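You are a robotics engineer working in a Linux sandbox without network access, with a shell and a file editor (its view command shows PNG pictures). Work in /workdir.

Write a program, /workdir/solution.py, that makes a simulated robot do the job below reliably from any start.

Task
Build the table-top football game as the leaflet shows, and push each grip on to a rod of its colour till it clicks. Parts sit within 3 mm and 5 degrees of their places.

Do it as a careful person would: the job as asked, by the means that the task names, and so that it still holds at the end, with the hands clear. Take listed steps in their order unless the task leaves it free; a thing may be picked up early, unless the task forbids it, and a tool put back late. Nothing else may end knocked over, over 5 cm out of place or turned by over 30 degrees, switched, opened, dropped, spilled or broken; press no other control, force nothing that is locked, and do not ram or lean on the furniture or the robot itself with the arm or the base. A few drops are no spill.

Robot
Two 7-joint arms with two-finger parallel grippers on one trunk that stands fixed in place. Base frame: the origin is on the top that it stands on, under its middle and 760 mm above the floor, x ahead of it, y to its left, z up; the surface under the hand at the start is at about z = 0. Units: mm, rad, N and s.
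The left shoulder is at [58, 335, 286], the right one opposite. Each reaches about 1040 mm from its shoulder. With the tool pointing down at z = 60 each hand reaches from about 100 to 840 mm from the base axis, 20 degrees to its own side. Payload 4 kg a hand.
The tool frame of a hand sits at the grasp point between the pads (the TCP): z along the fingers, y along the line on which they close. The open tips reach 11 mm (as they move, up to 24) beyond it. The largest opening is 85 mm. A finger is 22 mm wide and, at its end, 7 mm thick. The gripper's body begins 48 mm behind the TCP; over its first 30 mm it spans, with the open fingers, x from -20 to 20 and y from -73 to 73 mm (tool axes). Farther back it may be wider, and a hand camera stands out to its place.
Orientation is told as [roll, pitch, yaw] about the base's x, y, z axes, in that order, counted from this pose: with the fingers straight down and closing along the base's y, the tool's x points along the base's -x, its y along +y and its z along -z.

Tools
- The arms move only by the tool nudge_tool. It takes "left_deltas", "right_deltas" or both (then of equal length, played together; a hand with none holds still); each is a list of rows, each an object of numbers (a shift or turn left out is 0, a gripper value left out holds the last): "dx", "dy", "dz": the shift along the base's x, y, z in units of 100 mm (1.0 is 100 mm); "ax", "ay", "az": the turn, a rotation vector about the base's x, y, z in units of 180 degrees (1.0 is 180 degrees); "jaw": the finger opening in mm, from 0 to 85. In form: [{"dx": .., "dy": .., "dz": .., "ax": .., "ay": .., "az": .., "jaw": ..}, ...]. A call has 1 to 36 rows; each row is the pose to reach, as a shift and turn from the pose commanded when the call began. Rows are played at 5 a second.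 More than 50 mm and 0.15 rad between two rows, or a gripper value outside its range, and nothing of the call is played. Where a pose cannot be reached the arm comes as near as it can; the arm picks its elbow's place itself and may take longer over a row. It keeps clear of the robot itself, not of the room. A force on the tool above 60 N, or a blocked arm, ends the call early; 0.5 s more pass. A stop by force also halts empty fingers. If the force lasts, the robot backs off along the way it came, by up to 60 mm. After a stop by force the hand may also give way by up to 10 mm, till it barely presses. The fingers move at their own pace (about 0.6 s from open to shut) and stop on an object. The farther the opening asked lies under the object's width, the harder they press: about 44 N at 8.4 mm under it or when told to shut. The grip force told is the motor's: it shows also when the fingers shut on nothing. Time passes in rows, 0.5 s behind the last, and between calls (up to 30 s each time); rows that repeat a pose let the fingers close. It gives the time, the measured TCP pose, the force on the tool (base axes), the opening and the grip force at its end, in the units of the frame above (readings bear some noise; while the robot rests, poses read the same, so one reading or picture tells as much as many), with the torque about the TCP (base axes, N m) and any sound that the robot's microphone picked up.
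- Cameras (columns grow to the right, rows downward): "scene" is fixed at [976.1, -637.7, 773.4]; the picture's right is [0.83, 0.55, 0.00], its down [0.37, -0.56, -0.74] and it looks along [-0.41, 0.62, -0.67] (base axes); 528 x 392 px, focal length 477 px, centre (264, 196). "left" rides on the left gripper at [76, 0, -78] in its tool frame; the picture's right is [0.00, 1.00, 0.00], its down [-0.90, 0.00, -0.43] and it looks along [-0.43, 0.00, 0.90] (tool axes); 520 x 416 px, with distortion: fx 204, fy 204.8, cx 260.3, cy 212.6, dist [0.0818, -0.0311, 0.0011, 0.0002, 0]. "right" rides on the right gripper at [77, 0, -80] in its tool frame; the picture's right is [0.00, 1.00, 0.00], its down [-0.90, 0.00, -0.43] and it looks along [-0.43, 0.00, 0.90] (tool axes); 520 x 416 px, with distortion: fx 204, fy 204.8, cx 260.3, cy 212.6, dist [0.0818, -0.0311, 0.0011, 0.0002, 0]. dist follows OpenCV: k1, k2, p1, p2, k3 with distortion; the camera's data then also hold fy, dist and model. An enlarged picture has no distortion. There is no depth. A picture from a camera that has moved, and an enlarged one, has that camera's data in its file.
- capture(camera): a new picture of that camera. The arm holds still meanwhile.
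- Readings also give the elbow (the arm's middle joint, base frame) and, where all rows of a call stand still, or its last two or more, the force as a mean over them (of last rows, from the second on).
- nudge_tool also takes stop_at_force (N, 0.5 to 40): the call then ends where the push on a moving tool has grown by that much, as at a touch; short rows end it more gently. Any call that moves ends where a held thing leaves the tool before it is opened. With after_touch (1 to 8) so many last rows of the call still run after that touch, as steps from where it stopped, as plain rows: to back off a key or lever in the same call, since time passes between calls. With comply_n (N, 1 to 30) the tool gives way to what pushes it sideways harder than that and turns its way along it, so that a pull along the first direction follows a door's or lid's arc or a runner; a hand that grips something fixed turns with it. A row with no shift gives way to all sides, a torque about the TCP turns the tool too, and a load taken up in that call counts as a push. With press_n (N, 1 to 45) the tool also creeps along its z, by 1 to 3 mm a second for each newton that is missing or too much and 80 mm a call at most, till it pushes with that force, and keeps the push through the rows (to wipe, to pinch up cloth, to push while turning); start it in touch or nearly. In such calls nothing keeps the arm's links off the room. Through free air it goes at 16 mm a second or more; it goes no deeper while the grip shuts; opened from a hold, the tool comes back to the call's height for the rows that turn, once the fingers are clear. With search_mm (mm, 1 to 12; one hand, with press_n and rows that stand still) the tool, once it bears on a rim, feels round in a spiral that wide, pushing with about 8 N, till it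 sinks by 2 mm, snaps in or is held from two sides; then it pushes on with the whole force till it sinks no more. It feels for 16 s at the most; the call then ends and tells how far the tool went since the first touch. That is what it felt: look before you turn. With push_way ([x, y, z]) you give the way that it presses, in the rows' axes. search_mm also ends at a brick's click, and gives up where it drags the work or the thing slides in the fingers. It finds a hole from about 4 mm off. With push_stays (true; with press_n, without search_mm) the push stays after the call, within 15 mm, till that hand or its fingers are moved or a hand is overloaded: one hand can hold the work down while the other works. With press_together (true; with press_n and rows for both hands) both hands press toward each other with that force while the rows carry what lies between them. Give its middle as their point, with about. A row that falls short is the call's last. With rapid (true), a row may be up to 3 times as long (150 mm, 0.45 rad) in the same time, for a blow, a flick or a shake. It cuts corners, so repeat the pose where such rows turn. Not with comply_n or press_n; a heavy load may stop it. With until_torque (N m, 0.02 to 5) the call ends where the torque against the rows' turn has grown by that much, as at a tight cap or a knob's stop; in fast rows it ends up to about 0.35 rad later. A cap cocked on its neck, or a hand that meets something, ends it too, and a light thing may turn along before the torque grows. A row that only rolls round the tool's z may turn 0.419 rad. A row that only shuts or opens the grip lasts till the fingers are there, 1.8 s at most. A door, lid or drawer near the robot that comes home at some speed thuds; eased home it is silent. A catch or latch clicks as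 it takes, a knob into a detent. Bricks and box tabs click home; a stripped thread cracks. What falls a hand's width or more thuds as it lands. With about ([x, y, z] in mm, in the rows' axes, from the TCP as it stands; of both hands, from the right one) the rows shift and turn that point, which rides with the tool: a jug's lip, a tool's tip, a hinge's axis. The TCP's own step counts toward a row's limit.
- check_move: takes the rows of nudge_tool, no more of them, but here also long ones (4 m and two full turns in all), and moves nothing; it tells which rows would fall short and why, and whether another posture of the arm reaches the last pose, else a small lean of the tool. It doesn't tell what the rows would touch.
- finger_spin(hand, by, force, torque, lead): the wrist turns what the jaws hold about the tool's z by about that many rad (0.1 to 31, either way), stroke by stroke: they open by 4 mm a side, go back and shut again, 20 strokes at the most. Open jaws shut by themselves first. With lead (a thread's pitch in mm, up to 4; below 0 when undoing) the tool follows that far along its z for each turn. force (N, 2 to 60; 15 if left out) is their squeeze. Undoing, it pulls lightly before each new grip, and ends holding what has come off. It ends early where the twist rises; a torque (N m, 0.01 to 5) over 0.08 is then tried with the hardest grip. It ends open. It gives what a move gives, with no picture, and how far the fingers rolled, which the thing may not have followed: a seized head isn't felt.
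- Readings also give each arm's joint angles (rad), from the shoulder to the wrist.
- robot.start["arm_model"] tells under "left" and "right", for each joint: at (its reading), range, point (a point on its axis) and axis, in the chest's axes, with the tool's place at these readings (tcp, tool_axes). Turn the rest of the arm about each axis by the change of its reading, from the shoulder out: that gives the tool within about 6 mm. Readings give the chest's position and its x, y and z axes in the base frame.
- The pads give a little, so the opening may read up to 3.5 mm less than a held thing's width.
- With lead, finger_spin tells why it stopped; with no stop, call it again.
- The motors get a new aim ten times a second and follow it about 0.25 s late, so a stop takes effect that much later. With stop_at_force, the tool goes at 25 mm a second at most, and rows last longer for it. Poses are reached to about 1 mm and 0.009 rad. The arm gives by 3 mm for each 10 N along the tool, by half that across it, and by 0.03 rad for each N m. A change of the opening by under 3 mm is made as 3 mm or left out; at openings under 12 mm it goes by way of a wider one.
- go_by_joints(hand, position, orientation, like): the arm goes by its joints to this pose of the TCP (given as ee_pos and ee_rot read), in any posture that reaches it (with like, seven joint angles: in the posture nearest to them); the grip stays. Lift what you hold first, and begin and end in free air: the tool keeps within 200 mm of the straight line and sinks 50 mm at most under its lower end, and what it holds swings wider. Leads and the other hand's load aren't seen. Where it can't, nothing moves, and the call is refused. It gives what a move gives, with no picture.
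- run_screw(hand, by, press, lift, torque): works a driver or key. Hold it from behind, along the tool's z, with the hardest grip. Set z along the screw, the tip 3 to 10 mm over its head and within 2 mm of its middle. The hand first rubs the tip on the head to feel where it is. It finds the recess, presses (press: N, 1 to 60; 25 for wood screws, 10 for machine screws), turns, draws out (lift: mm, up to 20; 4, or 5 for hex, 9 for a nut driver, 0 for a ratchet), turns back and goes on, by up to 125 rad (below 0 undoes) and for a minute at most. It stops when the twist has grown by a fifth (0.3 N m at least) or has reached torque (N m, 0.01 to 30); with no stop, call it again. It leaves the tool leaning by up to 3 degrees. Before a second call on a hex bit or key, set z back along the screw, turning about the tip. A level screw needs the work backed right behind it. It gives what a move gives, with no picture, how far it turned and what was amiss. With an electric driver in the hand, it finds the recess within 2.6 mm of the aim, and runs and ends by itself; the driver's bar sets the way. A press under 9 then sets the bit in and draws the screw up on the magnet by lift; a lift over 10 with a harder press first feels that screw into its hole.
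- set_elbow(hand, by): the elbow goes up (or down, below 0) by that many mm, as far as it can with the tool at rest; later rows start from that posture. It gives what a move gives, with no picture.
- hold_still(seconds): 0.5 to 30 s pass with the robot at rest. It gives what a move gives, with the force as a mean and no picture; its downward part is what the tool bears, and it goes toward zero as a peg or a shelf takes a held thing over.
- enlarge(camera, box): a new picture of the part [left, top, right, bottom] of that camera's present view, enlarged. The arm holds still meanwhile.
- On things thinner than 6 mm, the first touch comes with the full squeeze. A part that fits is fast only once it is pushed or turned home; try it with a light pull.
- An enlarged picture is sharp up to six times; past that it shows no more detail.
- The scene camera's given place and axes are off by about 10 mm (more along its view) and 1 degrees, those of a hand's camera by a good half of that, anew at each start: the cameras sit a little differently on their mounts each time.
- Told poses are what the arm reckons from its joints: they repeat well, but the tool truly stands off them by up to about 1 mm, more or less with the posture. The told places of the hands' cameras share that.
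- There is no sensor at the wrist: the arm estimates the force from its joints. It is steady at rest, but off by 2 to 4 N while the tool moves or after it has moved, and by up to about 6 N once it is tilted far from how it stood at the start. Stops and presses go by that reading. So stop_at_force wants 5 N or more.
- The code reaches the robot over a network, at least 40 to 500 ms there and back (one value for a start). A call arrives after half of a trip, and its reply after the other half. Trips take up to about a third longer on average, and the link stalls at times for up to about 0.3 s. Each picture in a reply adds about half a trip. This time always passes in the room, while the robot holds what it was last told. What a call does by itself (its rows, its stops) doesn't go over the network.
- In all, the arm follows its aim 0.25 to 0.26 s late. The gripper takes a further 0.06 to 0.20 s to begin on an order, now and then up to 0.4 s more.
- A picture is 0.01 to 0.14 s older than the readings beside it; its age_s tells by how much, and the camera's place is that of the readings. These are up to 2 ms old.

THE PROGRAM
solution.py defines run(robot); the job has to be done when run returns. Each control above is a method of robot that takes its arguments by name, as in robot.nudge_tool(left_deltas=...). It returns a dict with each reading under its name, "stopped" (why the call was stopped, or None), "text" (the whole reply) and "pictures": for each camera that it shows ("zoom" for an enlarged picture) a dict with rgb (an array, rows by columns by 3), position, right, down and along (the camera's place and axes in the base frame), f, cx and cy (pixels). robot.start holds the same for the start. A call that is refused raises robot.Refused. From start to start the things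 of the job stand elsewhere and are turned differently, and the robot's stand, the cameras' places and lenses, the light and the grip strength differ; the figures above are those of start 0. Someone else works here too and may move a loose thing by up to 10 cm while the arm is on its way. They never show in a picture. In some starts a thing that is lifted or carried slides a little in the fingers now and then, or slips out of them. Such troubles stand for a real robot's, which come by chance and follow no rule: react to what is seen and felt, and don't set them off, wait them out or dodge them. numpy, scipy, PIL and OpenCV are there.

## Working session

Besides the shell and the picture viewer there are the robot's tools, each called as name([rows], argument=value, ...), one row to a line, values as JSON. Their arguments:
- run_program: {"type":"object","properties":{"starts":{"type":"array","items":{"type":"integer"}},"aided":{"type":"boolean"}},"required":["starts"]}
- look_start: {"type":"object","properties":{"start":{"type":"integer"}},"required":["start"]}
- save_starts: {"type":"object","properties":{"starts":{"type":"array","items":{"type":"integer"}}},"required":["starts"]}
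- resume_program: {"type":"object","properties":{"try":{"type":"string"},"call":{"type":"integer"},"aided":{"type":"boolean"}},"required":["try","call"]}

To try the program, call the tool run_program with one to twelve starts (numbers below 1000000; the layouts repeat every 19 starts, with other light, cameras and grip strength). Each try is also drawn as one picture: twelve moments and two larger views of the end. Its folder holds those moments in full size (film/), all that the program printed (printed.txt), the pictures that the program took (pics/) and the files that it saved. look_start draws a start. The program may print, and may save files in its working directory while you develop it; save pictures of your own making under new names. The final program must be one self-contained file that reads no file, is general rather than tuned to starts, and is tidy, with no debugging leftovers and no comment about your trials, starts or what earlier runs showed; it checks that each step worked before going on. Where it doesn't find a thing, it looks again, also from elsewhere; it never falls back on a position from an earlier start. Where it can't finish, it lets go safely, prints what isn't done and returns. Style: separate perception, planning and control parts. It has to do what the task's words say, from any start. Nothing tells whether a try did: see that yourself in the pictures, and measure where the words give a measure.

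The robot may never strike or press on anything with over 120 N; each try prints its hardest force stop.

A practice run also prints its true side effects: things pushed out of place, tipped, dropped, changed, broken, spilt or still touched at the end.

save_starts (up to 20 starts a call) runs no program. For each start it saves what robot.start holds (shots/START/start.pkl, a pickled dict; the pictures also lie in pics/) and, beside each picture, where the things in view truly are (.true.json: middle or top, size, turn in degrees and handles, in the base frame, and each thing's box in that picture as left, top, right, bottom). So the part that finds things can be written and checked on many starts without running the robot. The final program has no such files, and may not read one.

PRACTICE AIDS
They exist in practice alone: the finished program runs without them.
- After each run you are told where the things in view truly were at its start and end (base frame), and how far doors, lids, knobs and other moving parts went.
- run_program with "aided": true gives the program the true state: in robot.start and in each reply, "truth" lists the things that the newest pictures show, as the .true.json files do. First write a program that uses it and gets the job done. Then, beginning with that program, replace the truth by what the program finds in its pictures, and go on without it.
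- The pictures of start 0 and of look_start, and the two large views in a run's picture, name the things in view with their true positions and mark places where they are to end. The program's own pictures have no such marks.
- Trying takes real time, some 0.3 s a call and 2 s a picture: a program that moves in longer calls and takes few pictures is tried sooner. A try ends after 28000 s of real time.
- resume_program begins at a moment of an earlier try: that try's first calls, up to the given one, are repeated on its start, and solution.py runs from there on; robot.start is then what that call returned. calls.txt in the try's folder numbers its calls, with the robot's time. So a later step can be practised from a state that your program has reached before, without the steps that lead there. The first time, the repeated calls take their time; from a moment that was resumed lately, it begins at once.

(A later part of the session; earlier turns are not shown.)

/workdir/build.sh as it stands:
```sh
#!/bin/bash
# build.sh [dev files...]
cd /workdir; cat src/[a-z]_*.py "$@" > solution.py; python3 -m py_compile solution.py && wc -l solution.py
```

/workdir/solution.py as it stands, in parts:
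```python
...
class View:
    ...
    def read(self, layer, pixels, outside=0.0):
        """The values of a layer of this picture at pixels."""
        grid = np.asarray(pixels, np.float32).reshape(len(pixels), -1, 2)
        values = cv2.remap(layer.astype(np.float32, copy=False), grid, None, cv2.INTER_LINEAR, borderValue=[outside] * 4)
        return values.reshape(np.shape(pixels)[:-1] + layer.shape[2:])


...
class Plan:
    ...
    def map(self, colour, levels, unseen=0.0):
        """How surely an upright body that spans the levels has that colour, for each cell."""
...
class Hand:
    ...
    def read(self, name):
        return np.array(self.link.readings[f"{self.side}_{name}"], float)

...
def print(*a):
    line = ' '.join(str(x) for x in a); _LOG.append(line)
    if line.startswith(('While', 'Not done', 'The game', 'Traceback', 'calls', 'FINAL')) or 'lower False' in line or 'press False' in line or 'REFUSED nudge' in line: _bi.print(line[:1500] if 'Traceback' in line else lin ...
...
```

```bash
cd /workdir && cat src/e_fit.py src/e_gfind.py | head -430
```

```text
# ---- Fitting a known shape to a picture ------------------------------------------------

Fit = namedtuple("Fit", "pose information support seen")
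Leeway = namedtuple("Leeway", "frame spread")  # how far a pose may be off, in the axes of a frame


def on_table(where):
    return Leeway(pose(position=where[:3, 3]), (60, 60, 0.8, 0.003, 0.003, 1))


def anywhere(where):
    return Leeway(pose(position=where[:3, 3]), (60, 60, 30, 0.3, 0.3, 1))


def near(where):
    return Leeway(pose(position=where[:3, 3]), (3, 3, 0.8, 0.003, 0.003, 0.015))


def in_notches(where):
    return Leeway(where, (8, 1.5, 0.4, 0.1, 0.002, 0.008))


def in_fingers(pads):
    return Leeway(pads, (1.5, 0.4, 1.5, 0.01, 0.015, 0.01))


def outline_samples(view, kind, where):
    """Points on the outlines of a thing's solids: the points, their outward normals, and colours."""
    hulls = []
    for solid in kind.solids:
        if solid.colour == "hole" and unit(view.eye - where[:3, 3]) @ where[:3, 2] < 0.15:
            continue
        points = apply(where, solid.points)
        pixels = view.project(points)[0].astype(np.float32)
        order = cv2.convexHull(pixels, returnPoints=False)[:, 0]
        hulls.append((solid.colour, points[order], pixels[order]))
    samples = []
    for colour, points, pixels in hulls:
        ends, steps = np.roll(points, -1, 0), np.roll(pixels, -1, 0) - pixels
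        lengths = np.linalg.norm(ends - points, axis=1) * np.minimum(view.project(points)[1], view.project(ends)[1])
        lengths = np.minimum(lengths, np.linalg.norm(steps, axis=1))
        marks = np.r_[0, np.cumsum(lengths)]
        along = np.arange(0.5, marks[-1], max(2.0 if colour == "hole" else 4.0, marks[-1] / 600))
        edge = np.searchsorted(marks, along) - 1
        spots = points[edge] + (ends - points)[edge] * ((along - marks[edge]) / lengths[edge])[:, None]
        normals = unit(steps[edge] @ [[0, -1], [1, 0]])
        outside = view.project(spots)[0] + 1.5 * normals
        free = np.ones(len(spots), bool)
        for other_colour, _, other in hulls:
            if other is not pixels and "hole" not in (colour, other_colour):
                free &= beyond(other, outside) >= 0
        samples.append((spots[free], normals[free], colour))
    return samples


def line_samples(view, kind, where):
    """Points on the white lines that a thing shows, and the lines' normals in the picture."""
    shown = ~blocked(apply(inverse(where), view.eye), kind.marks, kind.boxes)
    points, ahead = apply(where, kind.marks[shown]), apply(where, (kind.marks + kind.ways)[shown])
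    return points, unit((view.project(ahead)[0] - view.project(points)[0]) @ [[0, -1], [1, 0]])


def measure_offsets(view, points, normals, colour, reach):
    """How far along each normal (pixels) the picture shows the edge or line, and how like the right one it is (0 to 1)."""
    pixels, scale = view.project(points)
    limits = np.maximum(reach * scale, 2.5)[:, None]
    width = max(0.7 * np.median(scale), 0.8)
    steps = np.arange(-1, 1.001, 1 / np.ceil(2 * min(limits.max(), 90) + 8 * width + 8))
    steps *= (len(steps) - 1) / 4
    grid = pixels[:, None] + steps[:, None] * normals[:, None]
    if colour == "line":
        profile = view.read(view.image.min(2), grid)
        strength = sharpness = -ndimage.gaussian_filter1d(profile, 2 * width, order=2) * (2 * width) ** 2
        likeness = 1.0 * (strength > 0.09 * profile) * (strength > 5)
    else:
        profile = view.read(view.image, grid)  # its root brings out edges in the shade, but shifts each to its dark side
        strength, sharpness = (np.linalg.norm(ndimage.gaussian_filter1d(profile ** power, 1.6, axis=1, order=1), axis=2) for power in (0.5, 1.2))
        coloured = view.read(view.mask(colour), grid)
        inside = (np.roll(coloured, 4, 1) > 0.5) | (np.roll(coloured, max(int(3 * width), 4), 1) > 0.5)
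        glare = 0.1 * (reach < 1) * (strength > 0.12)  # close to the outline, a clear edge will do without the colour
        likeness = (strength > 0.05) * np.maximum(inside, glare) * (1 - 0.8 * np.roll(coloured, -5, 1))
    peak = (sharpness >= np.roll(sharpness, 1, 1)) & (sharpness > np.roll(sharpness, -1, 1)) & (np.abs(steps) <= limits)
    merit = strength * likeness * peak * (1 - 0.6 * (steps / limits) ** 2)
    best, rows = merit.argmax(1).clip(1, len(steps) - 2), np.arange(len(points))
    before, here, after = (sharpness[rows, best + k] for k in (-1, 0, 1))
    offsets = steps[best] + 0.25 * (before - after) / np.minimum(before - 2 * here + after, -1e-9)
    return np.where(merit[rows, best] > 0, (offsets, likeness[rows, best]), 0.0)


class Match:
    """The edges and lines that one view shows close to where a thing's would be."""

    GROWTH = 0.2  # how far blur and light may move a whole outline outward or inward

    def __init__(self, view, kind, where, cover, reach):
        groups = outline_samples(view, kind, where)
        if len(kind.marks) and (not groups or reach < 2 < view.project(where[:3, 3])[1]):
            groups.append((*line_samples(view, kind, where), "line"))
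        found = [(np.zeros((0, 3)), np.zeros((0, 2)), [], [], np.zeros(0, str))]
        for points, normals, colour in groups:
            shown = view.shows(points, cover)
            if shown.any():
                points, normals = points[shown], normals[shown]
                found.append((points, normals, *measure_offsets(view, points, normals, colour, reach), np.full(len(points), colour)))
        points, self.normals, offsets, self.likeness, colours = (np.concatenate(column) for column in zip(*found))
        self.view, self.local = view, apply(inverse(where), points)
        self.seen = len(points) / max(sum(len(group[0]) for group in groups), 1)
        self.aims = view.project(points)[0] + offsets[:, None] * self.normals
        self.on_outline = ~np.isin(colours, ("line", "hole"))
        self.errors = np.select([colours == "line", colours == "steel"], [0.06, 0.3], 0.15)
        # Neighbouring points err alike, so that many of them count for a few only.
        valid, on_line = self.likeness > 0, colours == "line"
        self.shares = valid * np.where(on_line, 80 / max(np.sum(valid & on_line), 80), 16 / max(np.sum(valid & ~on_line), 32))

    def misses(self, where):
        """For a pose: the points, how far each is from what was found for it (mm), and the pixels in a mm there."""
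        points = apply(where, self.local)
        pixels, scale = self.view.project(points)
        return points, ((self.aims - pixels) * self.normals).sum(1) / scale, scale

    def equations(self, where, frame, tolerance):
        """The normal equations for a shift and a turn in a frame's axes, with little weight on wide misses."""
        points, misses, scale = self.misses(where)
        depthwise = -(self.normals * (self.view.project(points)[0] - self.view.centre)).sum(1) / self.view.focal
        slopes = np.c_[self.normals, depthwise] @ self.view.camera[:3, :3].T @ frame[:3, :3]
        slopes = np.c_[slopes, np.cross(apply(inverse(frame), points), slopes), self.on_outline]
        doubts = (misses / np.maximum(np.maximum(tolerance, 2 * self.errors), 0.5 / scale)) ** 2
        weights = self.shares / ((0.3 / scale) ** 2 + self.errors ** 2) / (1 + doubts) ** 2
        normal = slopes.T @ (np.c_[slopes, misses] * weights[:, None])
        normal -= np.outer(normal[:, 6], normal[6]) / (normal[6, 6] + self.GROWTH ** -2)
        return normal[:6, :6], normal[:6, 7]

    def tally(self, where):
        """For each way that an edge may run, how many points there are and how many of them are borne out."""
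        _, misses, scale = self.misses(where)
        close = np.abs(misses) < np.maximum(np.maximum(0.4, 2 * self.errors), 1 / scale)
        ways = np.square(self.normals @ ring(1, 24)[:12].T) ** 2
        return ways.sum(0), (close * self.likeness ** 0.2) @ ways


def fit(views, kind, start, leeway, cover=(), reaches=(5, 3, 1.5, 0.8, 0.6)):
    """The pose at which a thing's outlines and lines match some views best.

    The boxes in cover hide what lies behind them. Of the result, seen is the share of the outline that
    is in view. Support is the share of that which is borne out, with much weight on the edges of
    the direction that does worst: so a bar that is misplaced along its length has little."""
    prior = np.diag(1 / np.square(leeway.spread))
    anchor, change, where = inverse(leeway.frame) @ start, np.zeros(6), start
    for reach in reaches:
        matches = [Match(view, kind, where, cover, reach) for view in views]
        seen = max(match.seen for match in matches)
        if sum(np.count_nonzero(match.likeness) for match in matches) < 8:
            return Fit(where, prior, 0.0, seen)
        for tolerance in reach * np.array([1.0, 0.6, 0.4, 0.3]):
            pivot = leeway.frame @ shift(*change[:3])
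            information, pull = map(sum, zip((prior, -prior @ change), *(match.equations(where, pivot, tolerance) for match in matches)))
            step = np.linalg.solve(information, pull)
            change = np.r_[change[:3] + step[:3], (Rotation.from_rotvec(step[3:]) * Rotation.from_rotvec(change[3:])).as_rotvec()]
            where = leeway.frame @ from_vector(change) @ anchor
    counts, borne = np.array([match.tally(where) for match in matches]).transpose(1, 0, 2)
    worst = ((borne + 0.3) / (counts + 1.5)).min(1)
    return Fit(where, information, (borne.sum() / counts.sum() + np.average(worst, weights=counts.sum(1))) / 2, seen)


def fit_in_fingers(view, kind, start, pads):
    """The pose of a thing that may have slid or tipped between the pads: the one that is borne out best for the least change."""
    def attempt(slide, reaches):
        guess = pads @ shift(slide[0], 0, slide[1]) @ turn(Y, slide[2]) @ inverse(pads) @ start
        found = fit([view], kind, guess, in_fingers(pads), (), reaches)
        x, _, z, _, tip, _ = to_vector(inverse(pads) @ found.pose @ inverse(start) @ pads)
        return found.support - 0.012 * np.linalg.norm([x, max(z, -3 * z), np.degrees(tip)]), (x, z, np.degrees(tip)), found

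    tries = [attempt((0, 0, 0), (0.8, 0.6, 0.5))] + [attempt((0, down, 0), (2, 1, 0.6, 0.5)) for down in (0, 3, 6, 10)]
    if max(merit for merit, _, _ in tries) < 0.6:
        tries += [attempt(slide, (4, 2, 1, 0.6, 0.5)) for slide in itertools.product((0, -6, 6), (0, 7), (0, -5, 5))]
    _, slide, _ = max(tries, key=lambda entry: entry[0])
    best = max(tries + [attempt(slide, (1, 0.6, 0.5))], key=lambda entry: entry[0])[2]
    if kind in STRIPS + GRIPS and best.support < 0.6:  # it may have been moved along its length just before it was grasped
        alongs = apply(inverse(start), pads[:3, 3])[0] + np.arange(-0.5, 0.501, 8 / kind.size[0]) * kind.size[0]
        fits = [fit([view], kind, start @ shift(along), in_fingers(pads), (), (5, 2, 1, 0.6)) for along in alongs if abs(along) < 105]
        best = max([best] + [found for found in fits if found.support > max(0.68, best.support + 0.2)], key=lambda found: found.support)
    return best


def hole_agrees(view, where):
    """Whether the end of a grip that faces the camera shows a hole just where the pose says so."""
    eye = apply(inverse(where), view.eye)
    if abs(eye[0]) - GRIP_HALF < 0.15 * np.linalg.norm(eye):
        return True
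    spots = corners(np.sign(eye[0]) * GRIP_HALF + np.arange(-1.5, 1.6, 0.25), (-5.3, 0, 5.3), (-0.5, 0.5))
    left, middle, right = view.read(view.image.mean(2), view.project(apply(where, spots))[0]).reshape(-1, 3, 2).mean(2).T
    return (np.min(middle / np.minimum(left, right)) < 0.73) == (eye[0] < 0)


def solve_mount(views, fits):
    """How the camera truly sits on its mount, from views of the case that the hand took turned in several ways."""
    arm_error = np.diag(np.square([0.25, 0.25, 0.25, 0.001, 0.001, 0.001]))
    whiten = [np.linalg.cholesky(np.linalg.inv(np.linalg.inv(found.information) + arm_error)).T for found in fits]
    seen = [inverse(view.camera) @ found.pose for view, found in zip(views, fits)]

    def case_of(unknown):
        return shift(*unknown[6:9]) @ turn(Z, unknown[9])

    def misses(unknown):
        case, rows = case_of(unknown), [unknown[:3] / 15, unknown[3:6] / 0.02, unknown[8:9] / 0.4]
        for view, local, weight in zip(views, seen, whiten):
            where = view.told @ from_vector(unknown[:6]) @ local
            rows.append(weight @ np.r_[where[:3, 3] - case[:3, 3], Rotation.from_matrix(where[:3, :3] @ case[:3, :3].T).as_rotvec()])
        return np.concatenate(rows)

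    last = fits[-1].pose
    result = least_squares(misses, np.r_[np.zeros(6), last[:2, 3], 0, heading(last[:3, 0])], x_scale="jac")
    return from_vector(result.x[:6]), case_of(result.x), np.abs(result.fun).max()


# ---- Finding things --------------------------------------------------------------------

def level_grid(xs, ys, z, cell):
    """Points of a level rectangle, as the pixels of a map."""
    x, y = np.meshgrid(np.arange(xs[0], xs[1] + 0.1, cell), np.arange(ys[0], ys[1] + 0.1, cell))
    return np.dstack([x, y, np.full(x.shape, float(z))])


def spot_case(view):
    """Roughly where the case is, from its pitch's colours and lines; None if it is not in view."""
    table, green = level_grid(*WORKSPACE, FLOOR_Z, 6.0), view.mask("green")
    density = cv2.GaussianBlur(view.read(green, view.project(table)[0]), (0, 0), 10)
    middle = table[np.unravel_index(density.argmax(), density.shape)]
    span = 2 * int(5 * view.project(middle)[1]) + 5
    light = view.image.min(2)
    ridges = (light > 1.15 * cv2.blur(light, (span, span))) & (cv2.blur(green.astype(np.float32), (span, span)) > 0.35)
    layers = np.dstack([green, view.mask("red"), view.mask("blue"), ridges]).astype(np.float32)
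    x, y, _ = level_grid((-140, 140), (-74, 74), 0, 2.0).transpose(2, 0, 1)
    area = (np.abs(x) > 107) & (np.abs(y) < 34)
    lines = (np.abs(x) < 2.5) | (np.abs(np.hypot(x, y) - 23.3) < 2.5)
    pattern = np.dstack([1.0 - 2 * area, 3 * area * (x < 0), 3 * area * (x > 0), 12 * (lines - lines.mean())]).astype(np.float32)
    window = level_grid((-240, 240), (-134, 134), FLOOR_Z, 2.0)

    def match(angle):
        frame = shift(*middle[:2]) @ turn(Z, angle)
        ground = view.read(layers, view.project(apply(frame, window))[0])
        _, score, _, (column, row) = cv2.minMaxLoc(cv2.matchTemplate(ground, pattern, cv2.TM_CCORR))
        return score / area.size, angle, frame @ shift(2 * column - 100, 2 * row - 60)

    rough = max(map(match, np.arange(0, 360, 6.0)))[1]
    score, _, where = max(map(match, rough + np.arange(-4, 4.1, 1.0)))
    return where if score > 0.3 else None


class Plan:
    """Views laid flat, as maps of the table at any height."""

    CELL = 2.0

    def __init__(self, views, known=()):
        self.views, self.origin = views, np.array(WORKSPACE)[:, 0]
        self.size = tuple(int(span / self.CELL) for span in np.ptp(WORKSPACE, axis=1))
        self.known, self.cover = known, boxes_of(known)
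        solids = [solid for thing in known for solid in outer_solids(thing)]
        self.shown = [~(view.hidden | view.cover(solids, 2)) for view in views]

    def map(self, colour, levels, unseen=0.0):
        """How surely an upright body that spans the levels has that colour, for each cell."""
        total, weight = np.float32(1e-3 * unseen), np.float32(1e-3)
        for view, shown in zip(self.views, self.shown):
            layers = np.dstack([view.mask(colour) & shown, shown]).astype(np.float32)
            flat = np.min([self._flatten(view, layers, z) for z in levels], 0)
            total, weight = total + flat[..., 0], weight + flat[..., 1]
        return total / weight

    def _flatten(self, view, layers, z):
        cells = np.float32([(0, 0), (50, 0), (0, 50), (50, 50)]) + np.float32((view.on_level(view.centre, z)[0, :2] - self.origin) / self.CELL)
        pixels = view.project(np.c_[cells * self.CELL + self.origin, np.full(4, z)])[0]
        return cv2.warpPerspective(layers, cv2.getPerspectiveTransform(np.float32(pixels), cells), self.size)

    def at(self, ground, points):
        """The values of a map at points."""
        cells = np.clip(((points[..., :2] - self.origin) / self.CELL).round().astype(int), 0, np.array(self.size) - 1)
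        return ground[cells[..., 1], cells[..., 0]]

    def blobs(self, ground):
        """The middle, the extent and the area of each patch of a map."""
        _, _, stats, middles = cv2.connectedComponentsWithStats((ground > 0.5).astype(np.uint8))
        return [(middle, box[:4], box[4] * self.CELL ** 2) for middle, box in zip(middles[1:] * self.CELL + self.origin, stats[1:])]

    def footprints(self, ground, length, width, least=0.45):
        """The poses on the table of rectangles of that size that stand out in a map, best first."""
        inner = [int(side / self.CELL / 2 - 0.4) * 2 + 1 for side in (length, width)]
        outer = [inner[0] + 12, inner[1] + 8]
        share, found = np.prod(inner) / np.prod(outer), []
        solid = cv2.morphologyEx(ground, cv2.MORPH_OPEN, np.ones((inner[1] // 2 + 1,) * 2, np.uint8))
        for _, (left, top, wide, high), area in self.blobs(solid):
            if area < 0.3 * length * width or np.hypot(wide, high) < 0.45 * inner[0]:
                continue
            middle, span = (float(left + wide / 2), float(top + high / 2)), int(np.hypot(wide, high) + outer[0] / 2)
            for angle in np.arange(0, 180, np.clip(300 / length, 1.5, 6)):
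                warp = cv2.getRotationMatrix2D(middle, angle, 1.0) + [[0, 0, span / 2 - middle[0]], [0, 0, span / 2 - middle[1]]]
                turned = cv2.warpAffine(ground, warp, (span, span))
                inside, both = (cv2.blur(turned, tuple(size), borderType=cv2.BORDER_CONSTANT) for size in (inner, outer))
                score = inside - (both - share * inside) / (1 - share)
                if score.max() > least:
                    peaks = (score > least) & (score == cv2.dilate(score, np.ones(inner[::-1], np.uint8)))
                    for row, column in np.argwhere(peaks)[:12]:
                        spot = (cv2.invertAffineTransform(warp) @ [column, row, 1]) * self.CELL + self.origin
                        found.append((score[row, column], shift(*spot) @ turn(Z, angle)))
        best = []
        for _, where in sorted(found, key=lambda entry: -entry[0]):
            if all(np.any(np.abs(apply(inverse(other), where[:3, 3])[:2]) > (0.8 * length, 0.9 * width)) for other in best):
                best.append(where)
        return best

    def best_fit(self, kind, guesses, reaches):
        """The best fit from some guesses of one thing's pose, in the views that show it best."""
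        def merit(pair):
            view, shown = pair
            pixels, scale = view.project(kind.hull.placed(guesses[0]).edge_points(10))
            steepness = unit(view.eye - guesses[0][:3, 3])[2]
            return view.read(shown, pixels).mean() ** 3 * np.sqrt(scale.min()) * steepness ** 2

        best = Fit(guesses[0], None, 0.0, 0.0)
        for view, _ in sorted(zip(self.views, self.shown), key=merit, reverse=True)[:3]:
            for guess in guesses if best.support < 0.72 else ():
                found = fit([view], kind, guess, on_table(guess), self.cover, reaches)
                if found.seen > 0.4 and found.support > best.support:
                    best = found
        return best


def outer_solids(thing):
    """Convex solids that take in a thing and all that it hides."""
    if thing.kind is CASE:
        return [Box.spanning((-x, x), (-y, y), (0, z)).placed(thing.pose).corners() for x, y, z in ((150, 85, WALL_Z), (176, 36, FLOOR_Z))]
    return [box.corners() for box in thing.boxes()]


def leaflet_poses(plan):
    """The pose of the leaflet, from its bright sheet, as a list that is empty if it is not seen."""
    lean = LEAFLET.boxes[0].frame[:3, :3]
    rows = [(height, np.linspace(-195, 195, 9), 1.0) for height in (15, 100, 200, 280)]
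    rows += [(height, np.array([-228, 228]), -0.5) for height in (15, 100, 200, 280)]
    rows += [(height, np.linspace(-195, 195, 9), -1.0) for height in (-18, 323)]
    maps = {height: cv2.blur(plan.map("lit white", [height * lean[2, 2]], unseen=0.4), (7, 7)) for height, _, _ in rows}

    def best(spots, angles):
        found = []
        for angle in angles:
            frame = turn(Z, angle)[:3, :3] @ lean
            scores = sum(weight * plan.at(maps[height], spots[:, None] + corners([0], ys, [height]) @ frame.T).mean(1) for height, ys, weight in rows)
            found.append((scores.max(), angle, spots[scores.argmax()]))
        return max(found, key=lambda entry: entry[0])

    _, angle, spot = best(level_grid(*WORKSPACE, 0, 20.0).reshape(-1, 3), range(0, 360, 6))
    score, angle, spot = best(spot + level_grid((-30, 30), (-30, 30), 0, 3.0).reshape(-1, 3), angle + np.arange(-6, 7))
    if score < 1.8:
        return []
    rough = shift(*spot) @ turn(Z, angle)
    found = plan.best_fit(LEAFLET, [rough], (14, 7, 3, 2))
    return [found.pose if found.support > 0.5 and apart(found.pose, rough)[0] < 25 else rough]


def rod_guesses(plan, kind):
    """Poses of upright rods, from rows of men on a steel shaft."""
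    men = [middle for middle, _, area in plan.blobs(plan.map(kind.colour, (kind.rest - 4, kind.rest + 13))) if 30 < area < 330]
    steel, guesses = plan.map("steel", [kind.rest], unseen=0.5), []
    for first, last in itertools.combinations(men, 2):
        middle = (first + last) / 2
        has_third = any(np.linalg.norm(man - middle) < 6 for man in men)
        if abs(np.linalg.norm(last - first) - np.ptp(kind.men)) < 6 and has_third == (len(kind.men) == 3):
            ways = [shift(*middle, kind.rest) @ turn(Z, heading(way)) for way in (last - first, first - last)]
            shaft = corners(np.r_[-100:-68:4, 70:102:4], (-2, 0, 2), [0])
            if plan.at(steel, apply(ways[0], shaft)).reshape(-1, 3).max(1).mean() > 0.45:
                guesses.append(ways[:1])
    return guesses


def holder_poses(plan):
    """The pose of the rod holder, as a list that is empty if it is not seen; all four rods in it give it away."""
    rods = [thing.pose for thing in plan.known if thing.kind in RODS and thing.base is None]
    ground = ndimage.grey_closing(plan.map(HOLDER.colour, [3]), 11)
    if not rods:
        spots = [[spot, spot @ turn(Z, 90)] for spot in plan.footprints(ground, 174, 174)]
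        fits = [plan.best_fit(HOLDER, ways, (16, 12, 6, 3, 1.5)) for ways in spots]
        return [found.pose for found in sorted(fits, key=lambda found: -found.support) if found.support > 0.45]
    spots = [levelled(rod, 0) @ shift(y=slot) for rod in rods for slot in HOLDER_SLOTS]
    floor = corners(np.arange(-70, 71.0, 5), np.arange(-85, 86.0, 5), [0])

    def merit(spot):
        inside = sum(np.linalg.norm(apply(inverse(spot), rod[:3, 3])[:2]) < 75 for rod in rods)
        return inside + plan.at(ground, apply(spot, floor)).mean()

    return [max(spots, key=merit)]


def find(plan, kind, least):
    """The poses of the loose things of a kind that the plan's views bear out by at least so much, the surest first."""
    if kind in (LEAFLET, HOLDER):
        return leaflet_poses(plan) if kind is LEAFLET else holder_poses(plan)
    if kind in RODS:
        guesses = rod_guesses(plan, kind)
    else:
        if kind is GOAL:
            spots, ways = plan.footprints(plan.map("lit white", [2 * kind.rest]), 55, 34), (90, -90)
        else:
            spots = plan.footprints(plan.map(lit(kind.colour), [10, 13], unseen=0.3), *kind.size[:2], least=0.35 if kind in STRIPS else 0.5)
            ways = (0,)
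        guesses = [[spot @ shift(z=kind.rest) @ turn(Z, way) for way in ways] for spot in spots]
    poses = []
    for found in sorted((plan.best_fit(kind, ways, (6, 3, 1.5, 0.8)) for ways in guesses), key=lambda found: -found.support):
        if found.support > least - 0.07 * (kind in RODS) and all(apart(found.pose, other)[0] > 12 for other in poses):
            poses.append(found.pose @ turn(Z, 180 * (kind in RODS and long_end(plan.views, found.pose, plan.cover) < 0)))
    return poses


def take_stock(views, known, least):
    """The things of the kit that views show besides the known ones."""
    things = []
    for kind, count in STOCK.items():
        missing = count - sum(thing.kind is kind for thing in known)
        if missing:
            things += [Thing(kind, where) for where in find(Plan(views, known + things), kind, least)[:missing]]
    return things
```

```bash
cd /workdir && ./build.sh && python3 - <<'EOF'
import ast,re,collections
src=open('solution.py').read(); t=ast.parse(src)
names=collections.Counter(re.findall(r'[A-Za-z_]\w*',src))
defs=set()
for n in ast.walk(t):
    if isinstance(n,(ast.FunctionDef,ast.ClassDef)): defs.add(n.name)
    if isinstance(n,ast.Name) and isinstance(n.ctx,ast.Store): defs.add(n.id)
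    if isinstance(n,ast.Attribute) and isinstance(n.ctx,ast.Store): defs.add(n.attr)
    if isinstance(n,ast.alias): defs.add(n.asname or n.name)
    if isinstance(n,ast.arg): defs.add(n.arg)
print('used once:',[d for d in defs if names[d]==1])
print('longest',max(map(len,src.split('\n'))))
print([l for l in src.split('\n') if re.search(r'truth|open\(|pickle|debug|TODO|start \d|layout|trial',l)])
print([l.strip() for l in src.split('\n') if 'print(' in l])
EOF
python3 -m pyflakes solution.py 2>&1 | head
```

```text
2464 solution.py
used once: ['GOAL_AREA_X']
longest 150
['        trials = poses[:, None] @ np.array([np.eye(4)] + [from_vector(step) for step in steps])', '        poses = trials[np.arange(len(poses)), misfits(trials.reshape(-1, 4, 4)).reshape(len(poses), -1).argmin(1)]']
['print(f"While {name}: {trouble}.")', 'print("Not done: " + "; ".join(left_undone) + "." if left_undone else "The game is built.")']
python3.13: No module named pyflakes
```

```bash
cd /workdir && sed -i '/^GOAL_AREA_X = /d' src/b_kit.py && sed -i 's/\btrials\b/nearby/g' src/e_hstray.py && grep -n "nearby" src/e_hstray.py && ./build.sh && cp solution.py bak/solution_clean1.py && cat > verify.py <<'EOF'
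"""checks the 'truly, at the end' line pasted on stdin"""
import re,sys,numpy as np
for line in sys.stdin:
    if 'at the end' not in line: continue
    T=[(m[0].strip(),np.array(eval(m[1])),float(m[2])) for m in re.findall(r'([a-z ]+) middle (\[.*?\]), turned (-?[\d.]+)',line)]
    c=[t for t in T if 'case' in t[0]][0]; a=np.radians(c[2]); R=np.array([[np.cos(a),np.sin(a),0],[-np.sin(a),np.cos(a),0],[0,0,1]])
    print(' | '.join('%s %s %.0f'%(n,(R@(p-c[1]*[1,1,0])).round(1),(t-c[2]+180)%360-180) for n,p,t in T if n!=c[0]))
EOF
ls runs/036_start79
```

```text
57:        nearby = poses[:, None] @ np.array([np.eye(4)] + [from_vector(step) for step in steps])
58:        poses = nearby[np.arange(len(poses)), misfits(nearby.reshape(-1, 4, 4)).reshape(len(poses), -1).argmin(1)]
2463 solution.py
calls.txt
film
film.png
log.txt
pics
printed.txt
rec.pkl
solution.py
```

run_program(starts=[200,201,202,203,204,205,206,207,208,209])

```text
start 200: the program ran to its end; ended at 1598 s after 678 calls; force stops 0; side effects: none; picture: runs/037_start200/film.png
truly, at the start (base frame, mm): football game case middle [525.0, 25.0, 41.0], turned 90.0 degrees; red defence rod middle [513.0, -333.0, 34.0], turned 73.0 degrees; blue attack rod middle [520.0, -241.0, 34.0], turned -107.0 degrees; red attack rod middle [499.0, -376.0, 34.0], turned 73.0 degrees; blue defence rod middle [507.0, -284.0, 34.0], turned -107.0 degrees; goal middle [322.0, 379.0, 21.0], turned 67.0 degrees; side rail middle [511.0, 258.0, 6.0], turned -178.0 degrees; red end bar middle [619.0, 370.0, 6.0], turned 180.0 degrees; goal middle [420.0, 427.0, 21.0], turned 86.0 degrees; side rail middle [561.0, 314.0, 6.0], turned -177.0 degrees; blue end bar middle [597.0, 429.0, 6.0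], turned 177.0 degrees; red grip middle [685.0, -28.0, 8.0], turned 93.0 degrees; blue grip middle [371.0, -169.0, 8.0], turned -93.0 degrees; red grip middle [692.0, -145.0, 8.0], turned 53.0 degrees; blue grip middle [373.0, -39.0, 8.0], turned -103.0 degrees; rod holder middle [510.0, -309.0, 23.0], turned 73.0 degrees
truly, at the end (base frame, mm): football game case middle [525.0, 25.0, 41.0], turned 90.0 degrees; red defence rod middle [535.0, -65.0, 40.0], turned 89.0 degrees; blue attack rod middle [515.0, -5.0, 40.0], turned -90.0 degrees; red attack rod middle [535.0, 54.0, 40.0], turned 89.0 degrees; blue defence rod middle [515.0, 115.0, 40.0], turned -90.0 degrees; goal middle [525.0, 177.0, 33.0], turned 90.0 degrees; side rail middle [445.0, 25.0, 60.0], turned 90.0 degrees; red end bar middle [524.0, -118.0, 72.0], turned 180.0 degrees; goal middle [524.0, -128.0, 33.0], turned -90.0 degrees; side rail middle [605.0, 24.0, 60.0], turned 90.0 degrees; blue end bar middle [526.0, 167.0, 72.0], turned 180.0 degrees; red grip middle [652.0, -67.0, 49.0], turned 89.0 degrees; blue grip middle [398.0, -5.0, 49.0], turned -90.0 degrees; red grip middle [652.0, 53.0, 49.0], turned 89.0 degrees; blue grip middle [398.0, 116.0, 49.0], turned -90.0 degrees
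While fitting the goal: the fingers did not get hold of the goal.
While fitting the side rail: the part has slipped out of the left hand.
While gathering fallen parts: the part has slipped out of the left hand.
The game is built.

start 201: the program ran to its end; ended at 1467 s after 612 calls; force stops 0; side effects: none; picture: runs/037_start201/film.png
truly, at the start (base frame, mm): football game case middle [575.0, 25.0, 41.0], turned 90.0 degrees; red defence rod middle [681.0, -333.0, 34.0], turned 91.0 degrees; blue attack rod middle [659.0, -244.0, 34.0], turned -89.0 degrees; red attack rod middle [682.0, -378.0, 34.0], turned 91.0 degrees; blue defence rod middle [660.0, -288.0, 34.0], turned -89.0 degrees; goal middle [494.0, 372.0, 21.0], turned 90.0 degrees; side rail middle [550.0, 230.0, 6.0], turned -179.0 degrees; red end bar middle [645.0, 366.0, 6.0], turned 178.0 degrees; goal middle [510.0, 438.0, 21.0], turned 110.0 degrees; side rail middle [564.0, 311.0, 6.0], turned -175.0 degrees; blue end bar middle [660.0, 440.0, 6.0], turned -172.0 degrees; red grip middle [717.0, -90.0, 8.0], turned 97.0 degrees; blue grip middle [411.0, -85.0, 8.0], turned -96.0 degrees; red grip middle [740.0, -143.0, 8.0], turned 80.0 degrees; blue grip middle [427.0, -120.0, 8.0], turned -90.0 degrees; football game leaflet middle [274.0, 33.0, 133.0], turned 90.0 degrees
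truly, at the end (base frame, mm): football game case middle [575.0, 25.0, 41.0], turned 90.0 degrees; red defence rod middle [585.0, -65.0, 40.0], turned 90.0 degrees; blue attack rod middle [565.0, -5.0, 40.0], turned -89.0 degrees; red attack rod middle [585.0, 55.0, 40.0], turned 90.0 degrees; blue defence rod middle [565.0, 116.0, 40.0], turned -90.0 degrees; goal middle [575.0, -127.0, 33.0], turned -90.0 degrees; side rail middle [496.0, 26.0, 60.0], turned 90.0 degrees; red end bar middle [575.0, -118.0, 72.0], turned 180.0 degrees; goal middle [575.0, 178.0, 33.0], turned 90.0 degrees; side rail middle [655.0, 25.0, 60.0], turned -90.0 degrees; blue end bar middle [575.0, 168.0, 72.0], turned -180.0 degrees; red grip middle [702.0, -64.0, 49.0], turned 90.0 degrees; blue grip middle [448.0, 116.0, 49.0], turned -90.0 degrees; red grip middle [702.0, 55.0, 49.0], turned 90.0 degrees; blue grip middle [448.0, -6.0, 49.0], turned -89.0 degrees
While fitting the goal: the part has slipped out of the left hand.
While fitting the side rail: the part has slipped out of the left hand.
The game is built.

start 202: the program ran to its end; ended at 1008 s after 478 calls; force stops 0; side effects: none; picture: runs/037_start202/film.png
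truly, at the start (base frame, mm): football game case middle [495.0, -318.0, 41.0], turned 45.0 degrees; red defence rod middle [258.0, -590.0, 34.0], turned 35.0 degrees; blue attack rod middle [320.0, -522.0, 34.0], turned -145.0 degrees; red attack rod middle [222.0, -616.0, 34.0], turned 35.0 degrees; blue defence rod middle [284.0, -548.0, 34.0], turned -145.0 degrees; goal middle [596.0, 67.0, 21.0], turned 47.0 degrees; side rail middle [644.0, -177.0, 6.0], turned 133.0 degrees; red end bar middle [796.0, -136.0, 6.0], turned 130.0 degrees; goal middle [717.0, 60.0, 21.0], turned 35.0 degrees; side rail middle [628.0, -51.0, 6.0], turned 132.0 degrees; blue end bar middle [842.0, -65.0, 6.0], turned 141.0 degrees; red grip middle [524.0, -469.0, 8.0], turned 32.0 degrees; blue grip middle [278.0, -362.0, 8.0], turned -133.0 degrees; red grip middle [478.0, -511.0, 8.0], turned 52.0 degrees; blue grip middle [330.0, -290.0, 8.0], turned -165.0 degrees; rod holder middle [271.0, -569.0, 23.0], turned 35.0 degrees
truly, at the end (base frame, mm): football game case middle [495.0, -318.0, 41.0], turned 45.0 degrees; red defence rod middle [438.0, -389.0, 40.0], turned 45.0 degrees; blue attack rod middle [467.0, -333.0, 40.0], turned -135.0 degrees; red attack rod middle [524.0, -304.0, 40.0], turned 45.0 degrees; blue defence rod middle [552.0, -249.0, 40.0], turned -135.0 degrees; goal middle [387.0, -427.0, 33.0], turned -135.0 degrees; side rail middle [439.0, -262.0, 60.0], turned 45.0 degrees; red end bar middle [394.0, -419.0, 72.0], turned -45.0 degrees; goal middle [604.0, -211.0, 33.0], turned 45.0 degrees; side rail middle [552.0, -375.0, 60.0], turned 45.0 degrees; blue end bar middle [596.0, -217.0, 72.0], turned 135.0 degrees; red grip middle [607.0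, -387.0, 49.0], turned 45.0 degrees; blue grip middle [384.0, -250.0, 49.0], turned -135.0 degrees; red grip middle [521.0, -472.0, 49.0], turned 45.0 degrees; blue grip middle [470.0, -165.0, 49.0], turned -135.0 degrees; rod holder middle [271.0, -570.0, 23.0], turned 35.0 degrees
The game is built.

start 203: the program ran to its end; ended at 1233 s after 600 calls; force stops 0; side effects: none; picture: runs/037_start203/film.png
truly, at the start (base frame, mm): football game case middle [461.0, -305.0, 41.0], turned -42.0 degrees; red defence rod middle [200.0, -530.0, 34.0], turned 54.0 degrees; blue attack rod middle [238.0, -446.0, 34.0], turned -126.0 degrees; red attack rod middle [173.0, -566.0, 34.0], turned 54.0 degrees; blue defence rod middle [211.0, -482.0, 34.0], turned -126.0 degrees; goal middle [607.0, 33.0, 21.0], turned 66.0 degrees; side rail middle [622.0, -123.0, 6.0], turned 135.0 degrees; red end bar middle [756.0, -113.0, 6.0], turned 132.0 degrees; goal middle [555.0, 103.0, 21.0], turned 42.0 degrees; side rail middle [658.0, -100.0, 6.0], turned 133.0 degrees; blue end bar middle [802.0, -71.0, 6.0], turned 142.0 degrees; red grip middle [381.0, -479.0, 8.0], turned 39.0 degrees; blue grip middle [304.0, -348.0, 8.0], turned -135.0 degrees; red grip middle [445.0, -463.0, 8.0], turned 37.0 degrees; blue grip middle [272.0, -288.0, 8.0], turned -136.0 degrees; rod holder middle [206.0, -506.0, 23.0], turned 54.0 degrees
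truly, at the end (base frame, mm): football game case middle [461.0, -304.0, 41.0], turned -41.0 degrees; red defence rod middle [388.0, -252.0, 40.0], turned -42.0 degrees; blue attack rod middle [445.0, -278.0, 40.0], turned 139.0 degrees; red attack rod middle [477.0, -332.0, 40.0], turned -42.0 degrees; blue defence rod middle [535.0, -356.0, 40.0], turned 139.0 degrees; goal middle [346.0, -203.0, 33.0], turned 139.0 degrees; side rail middle [408.0, -364.0, 60.0], turned 139.0 degrees; red end bar middle [354.0, -209.0, 72.0], turned 49.0 degrees; goal middle [576.0, -406.0, 33.0], turned -41.0 degrees; side rail middle [514.0, -244.0, 60.0], turned 139.0 degrees; blue end bar middle [568.0, -399.0, 72.0], turned 49.0 degrees; red grip middle [399.0, -419.0, 49.0], turned -42.0 degrees; blue grip middle [612.0, -268.0, 49.0], turned 139.0 degrees; red grip middle [310.0, -340.0, 49.0], turned -42.0 degrees; blue grip middle [522.0, -190.0, 49.0], turned 139.0 degrees
While fitting the blue end bar: the blue end bar is held in the wrong place.
The game is built.

start 204: the program ran to its end; ended at 942 s after 478 calls; force stops 0; side effects: none; picture: runs/037_start204/film.png
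truly, at the start (base frame, mm): football game case middle [525.0, -25.0, 41.0], turned 90.0 degrees; red defence rod middle [436.0, -367.0, 34.0], turned 90.0 degrees; blue attack rod middle [416.0, -277.0, 34.0], turned -90.0 degrees; red attack rod middle [436.0, -412.0, 34.0], turned 90.0 degrees; blue defence rod middle [416.0, -322.0, 34.0], turned -90.0 degrees; goal middle [298.0, 260.0, 21.0], turned 55.0 degrees; side rail middle [571.0, 190.0, 6.0], turned 176.0 degrees; red end bar middle [615.0, 324.0, 6.0], turned 179.0 degrees; goal middle [387.0, 352.0, 21.0], turned 80.0 degrees; side rail middle [564.0, 248.0, 6.0], turned -179.0 degrees; blue end bar middle [605.0, 396.0, 6.0], turned -176.0 degrees; red grip middle [663.0, -139.0, 8.0], turned 104.0 degrees; blue grip middle [392.0, -103.0, 8.0], turned -88.0 degrees; red grip middle [694.0, -221.0, 8.0], turned 90.0 degrees; blue grip middle [368.0, -159.0, 8.0], turned -100.0 degrees; rod holder middle [426.0, -344.0, 23.0], turned 90.0 degrees
truly, at the end (base frame, mm): football game case middle [525.0, -25.0, 41.0], turned 90.0 degrees; red defence rod middle [536.0, -115.0, 40.0], turned 90.0 degrees; blue attack rod middle [515.0, -55.0, 40.0], turned -90.0 degrees; red attack rod middle [536.0, 5.0, 40.0], turned 90.0 degrees; blue defence rod middle [515.0, 66.0, 40.0], turned -90.0 degrees; goal middle [525.0, -178.0, 33.0], turned -90.0 degrees; side rail middle [605.0, -25.0, 60.0], turned -90.0 degrees; red end bar middle [525.0, -167.0, 72.0], turned 0.0 degrees; goal middle [525.0, 128.0, 33.0], turned 90.0 degrees; side rail middle [445.0, -25.0, 60.0], turned 90.0 degrees; blue end bar middle [525.0, 118.0, 72.0], turned -180.0 degrees; red grip middle [653.0, 6.0, 49.0],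 turned 90.0 degrees; blue grip middle [398.0, -55.0, 49.0], turned -90.0 degrees; red grip middle [653.0, -115.0, 49.0], turned 90.0 degrees; blue grip middle [398.0, 66.0, 49.0], turned -90.0 degrees
The game is built.

start 205: the program ran to its end; ended at 923 s after 464 calls; force stops 0; side effects: none; picture: runs/037_start205/film.png
truly, at the start (base frame, mm): football game case middle [495.0, -389.0, 41.0], turned 45.0 degrees; red defence rod middle [176.0, -573.0, 34.0], turned 31.0 degrees; blue attack rod middle [243.0, -509.0, 34.0], turned -149.0 degrees; red attack rod middle [137.0, -596.0, 34.0], turned 31.0 degrees; blue defence rod middle [204.0, -533.0, 34.0], turned -149.0 degrees; goal middle [669.0, -117.0, 21.0], turned 42.0 degrees; side rail middle [666.0, -212.0, 6.0], turned 127.0 degrees; red end bar middle [796.0, -233.0, 6.0], turned 128.0 degrees; goal middle [738.0, -84.0, 21.0], turned 50.0 degrees; side rail middle [628.0, -457.0, 6.0], turned -145.0 degrees; blue end bar middle [858.0, -166.0, 6.0], turned 134.0 degrees; red grip middle [500.0, -599.0, 8.0], turned 33.0 degrees; blue grip middle [331.0, -364.0, 8.0], turned -133.0 degrees; red grip middle [425.0, -663.0, 8.0], turned 47.0 degrees; blue grip middle [308.0, -403.0, 8.0], turned -141.0 degrees; football game leaflet middle [300.0, -163.0, 133.0], turned 45.0 degrees
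truly, at the end (base frame, mm): football game case middle [495.0, -389.0, 41.0], turned 45.0 degrees; red defence rod middle [438.0, -460.0, 40.0], turned 45.0 degrees; blue attack rod middle [467.0, -404.0, 40.0], turned -135.0 degrees; red attack rod middle [524.0, -376.0, 40.0], turned 45.0 degrees; blue defence rod middle [552.0, -319.0, 40.0], turned -135.0 degrees; goal middle [387.0, -497.0, 33.0], turned -135.0 degrees; side rail middle [552.0, -445.0, 60.0], turned 45.0 degrees; red end bar middle [395.0, -490.0, 72.0], turned -45.0 degrees; goal middle [604.0, -281.0, 33.0], turned 45.0 degrees; side rail middle [439.0, -332.0, 60.0], turned 45.0 degrees; blue end bar middle [597.0, -288.0, 72.0], turned 135.0 degrees; red grip middle [607.0, -458.0, 49.0], turned 45.0 degrees; blue grip middle [470.0, -236.0, 49.0], turned -135.0 degrees; red grip middle [521.0, -543.0, 49.0], turned 45.0 degrees; blue grip middle [384.0, -321.0, 49.0], turned -135.0 degrees; rod holder middle [191.0, -552.0, 23.0], turned 31.0 degrees
The game is built.

start 206: the program ran to its end; ended at 1284 s after 510 calls; force stops 0; side effects: none; picture: runs/037_start206/film.png
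truly, at the start (base frame, mm): football game case middle [625.0, 25.0, 41.0], turned 90.0 degrees; red defence rod middle [607.0, -320.0, 34.0], turned 84.0 degrees; blue attack rod middle [596.0, -228.0, 34.0], turned -96.0 degrees; red attack rod middle [602.0, -365.0, 34.0], turned 84.0 degrees; blue defence rod middle [592.0, -273.0, 34.0], turned -96.0 degrees; goal middle [447.0, 314.0, 21.0], turned 111.0 degrees; side rail middle [633.0, 251.0, 6.0], turned -177.0 degrees; red end bar middle [779.0, 31.0, 6.0], turned 81.0 degrees; goal middle [453.0, 431.0, 21.0], turned 118.0 degrees; side rail middle [670.0, 297.0, 6.0], turned -179.0 degrees; blue end bar middle [704.0, 398.0, 6.0], turned 146.0 degrees; red grip middle [759.0, -109.0, 8.0], turned 89.0 degrees; blue grip middle [503.0, -62.0, 8.0], turned -103.0 degrees; red grip middle [756.0, -222.0, 8.0], turned 77.0 degrees; blue grip middle [489.0, -117.0, 8.0], turned -94.0 degrees; football game leaflet middle [335.0, 29.0, 133.0], turned 92.0 degrees
truly, at the end (base frame, mm): football game case middle [625.0, 25.0, 41.0], turned 90.0 degrees; red defence rod middle [634.0, -65.0, 40.0], turned 90.0 degrees; blue attack rod middle [615.0, -4.0, 40.0], turned -90.0 degrees; red attack rod middle [635.0, 56.0, 40.0], turned 90.0 degrees; blue defence rod middle [615.0, 115.0, 40.0], turned -90.0 degrees; goal middle [625.0, -128.0, 33.0], turned -90.0 degrees; side rail middle [705.0, 26.0, 60.0], turned 90.0 degrees; red end bar middle [625.0, -118.0, 72.0], turned 0.0 degrees; goal middle [625.0, 179.0, 33.0], turned 90.0 degrees; side rail middle [545.0, 26.0, 60.0], turned 90.0 degrees; blue end bar middle [624.0, 169.0, 72.0], turned -180.0 degrees; red grip middle [765.0, -104.0,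 8.0], turned 103.0 degrees; blue grip middle [475.0, 51.0, 8.0], turned -180.0 degrees; red grip middle [751.0, -65.0, 49.0], turned 90.0 degrees; blue grip middle [489.0, -117.0, 8.0], turned -94.0 degrees
While pushing a grip on to the red attack rod: the fingers did not get hold of the red grip.
While pushing a grip on to the red attack rod: no hand can get the red grip from where it lies.
While pushing a grip on to the red attack rod: no hand can get the red grip from where it lies.
While pushing a grip on to the red attack rod: no hand can get the red grip from where it lies.
While pushing a grip on to the red attack rod: no hand can get the red grip from where it lies.
While pushing a grip on to the red attack rod: no hand can get the red grip from where it lies.
While pushing a grip on to the red attack rod: no hand can get the red grip from where it lies.
Not done: pushing a grip on to the red attack rod; pushing a grip on to the blue defence rod; pushing a grip on to the blue attack rod; centring the rods.

start 207: the program ran to its end; ended at 1033 s after 460 calls; force stops 0; side effects: none; picture: runs/037_start207/film.png
truly, at the start (base frame, mm): football game case middle [525.0, 25.0, 41.0], turned 90.0 degrees; red defence rod middle [514.0, -339.0, 34.0], turned 85.0 degrees; blue attack rod middle [502.0, -248.0, 34.0], turned -95.0 degrees; red attack rod middle [510.0, -384.0, 34.0], turned 85.0 degrees; blue defence rod middle [498.0, -292.0, 34.0], turned -95.0 degrees; goal middle [424.0, 372.0, 21.0], turned 85.0 degrees; side rail middle [540.0, 267.0, 6.0], turned -180.0 degrees; red end bar middle [590.0, 360.0, 6.0], turned -180.0 degrees; goal middle [334.0, 438.0, 21.0], turned 84.0 degrees; side rail middle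 [486.0, 317.0, 6.0], turned -176.0 degrees; blue end bar middle [629.0, 441.0, 6.0], turned -170.0 degrees; red grip middle [692.0, -20.0, 8.0], turned 74.0 degrees; blue grip middle [398.0, -155.0, 8.0], turned -81.0 degrees; red grip middle [677.0, -72.0, 8.0], turned 103.0 degrees; blue grip middle [384.0, -113.0, 8.0], turned -99.0 degrees; football game leaflet middle [221.0, 25.0, 133.0], turned 90.0 degrees
truly, at the end (base frame, mm): football game case middle [524.0, 25.0, 41.0], turned 90.0 degrees; red defence rod middle [534.0, -65.0, 40.0], turned 90.0 degrees; blue attack rod middle [515.0, -5.0, 40.0], turned -90.0 degrees; red attack rod middle [535.0, 55.0, 40.0], turned 90.0 degrees; blue defence rod middle [515.0, 115.0, 40.0], turned -90.0 degrees; goal middle [524.0, -128.0, 33.0], turned -91.0 degrees; side rail middle [604.0, 25.0, 60.0], turned 90.0 degrees; red end bar middle [524.0, -118.0, 72.0], turned 180.0 degrees; goal middle [525.0, 178.0, 33.0], turned 90.0 degrees; side rail middle [445.0, 25.0, 60.0], turned -90.0 degrees; blue end bar middle [525.0, 168.0, 72.0], turned -180.0 degrees; red grip middle [651.0, -65.0, 49.0], turned 90.0 degrees; blue grip middle [398.0, -4.0, 49.0], turned -90.0 degrees; red grip middle [652.0, 54.0, 49.0], turned 90.0 degrees; blue grip middle [398.0, 114.0, 49.0], turned -90.0 degrees
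The game is built.

start 208: the program ran to its end; ended at 1265 s after 575 calls; force stops 0; side effects: none; picture: runs/037_start208/film.png
truly, at the start (base frame, mm): football game case middle [525.0, 25.0, 41.0], turned 90.0 degrees; red defence rod middle [616.0, -344.0, 34.0], turned 90.0 degrees; blue attack rod middle [595.0, -254.0, 34.0], turned -90.0 degrees; red attack rod middle [616.0, -389.0, 34.0], turned 90.0 degrees; blue defence rod middle [596.0, -299.0, 34.0], turned -90.0 degrees; goal middle [333.0, 372.0, 21.0], turned 74.0 degrees; side rail middle [519.0, 260.0, 6.0], turned -180.0 degrees; red end bar middle [609.0, 358.0, 6.0], turned -178.0 degrees; goal middle [450.0, 427.0, 21.0], turned 67.0 degrees; side rail middle [520.0, 315.0, 6.0], turned 179.0 degrees; blue end bar middle [612.0, 431.0, 6.0], turned -168.0 degrees; red grip middle [665.0, -124.0, 8.0], turned 60.0 degrees; blue grip middle [375.0, -168.0, 8.0], turned -89.0 degrees; red grip middle [609.0, -205.0, 8.0], turned 91.0 degrees; blue grip middle [363.0, 14.0, 8.0], turned -107.0 degrees; football game leaflet middle [221.0, 25.0, 133.0], turned 90.0 degrees
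truly, at the end (base frame, mm): football game case middle [525.0, 26.0, 41.0], turned 90.0 degrees; red defence rod middle [535.0, -65.0, 40.0], turned 90.0 degrees; blue attack rod middle [516.0, -4.0, 40.0], turned -90.0 degrees; red attack rod middle [536.0, 56.0, 40.0], turned 90.0 degrees; blue defence rod middle [515.0, 116.0, 40.0], turned -90.0 degrees; goal middle [526.0, 178.0, 33.0], turned 90.0 degrees; side rail middle [445.0, 26.0, 60.0], turned 90.0 degrees; red end bar middle [525.0, -118.0, 72.0], turned 180.0 degrees; goal middle [525.0, -127.0, 33.0], turned -90.0 degrees; side rail middle [605.0, 25.0, 60.0], turned 90.0 degrees; blue end bar middle [525.0, 168.0, 72.0], turned -180.0 degrees; red grip middle [652.0, -65.0, 49.0], turned 90.0 degrees; blue grip middle [398.0, 116.0, 49.0], turned -90.0 degrees; red grip middle [653.0, 55.0, 49.0], turned 90.0 degrees; blue grip middle [399.0, -4.0, 49.0], turned -90.0 degrees
While fitting the goal: the fingers did not get hold of the goal.
The game is built.

start 209: the program ran to its end; ended at 1073 s after 482 calls; force stops 0; side effects: none; picture: runs/037_start209/film.png
truly, at the start (base frame, mm): football game case middle [525.0, 25.0, 41.0], turned 90.0 degrees; red defence rod middle [443.0, -338.0, 34.0], turned 96.0 degrees; blue attack rod middle [414.0, -251.0, 34.0], turned -84.0 degrees; red attack rod middle [447.0, -383.0, 34.0], turned 96.0 degrees; blue defence rod middle [419.0, -295.0, 34.0], turned -84.0 degrees; goal middle [334.0, 385.0, 21.0], turned 104.0 degrees; side rail middle [684.0, 91.0, 6.0], turned -74.0 degrees; red end bar middle [599.0, 367.0, 6.0], turned 174.0 degrees; goal middle [438.0, 404.0, 21.0], turned 79.0 degrees;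 side rail middle [530.0, 311.0, 6.0], turned 178.0 degrees; blue end bar middle [607.0, 428.0, 6.0], turned -171.0 degrees; red grip middle [700.0, -101.0, 8.0], turned 97.0 degrees; blue grip middle [403.0, -161.0, 8.0], turned -83.0 degrees; red grip middle [668.0, -196.0, 8.0], turned 80.0 degrees; blue grip middle [371.0, -40.0, 8.0], turned -79.0 degrees; football game leaflet middle [235.0, 36.0, 133.0], turned 89.0 degrees
truly, at the end (base frame, mm): football game case middle [525.0, 25.0, 41.0], turned 90.0 degrees; red defence rod middle [535.0, -65.0, 40.0], turned 90.0 degrees; blue attack rod middle [515.0, -4.0, 40.0], turned -90.0 degrees; red attack rod middle [534.0, 55.0, 40.0], turned 90.0 degrees; blue defence rod middle [514.0, 115.0, 40.0], turned -90.0 degrees; goal middle [525.0, 178.0, 33.0], turned 90.0 degrees; side rail middle [445.0, 25.0, 60.0], turned -90.0 degrees; red end bar middle [524.0, -118.0, 72.0], turned 180.0 degrees; goal middle [525.0, -128.0, 33.0], turned -90.0 degrees; side rail middle [605.0, 25.0, 60.0], turned 90.0 degrees; blue end bar middle [524.0, 168.0, 72.0], turned -180.0 degrees; red grip middle [652.0, -65.0, 49.0], turned 90.0 degrees; blue grip middle [397.0, 115.0, 49.0], turned -90.0 degrees; red grip middle [651.0, 56.0, 49.0], turned 90.0 degrees; blue grip middle [398.0, -4.0, 49.0], turned -90.0 degrees
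The game is built.
```

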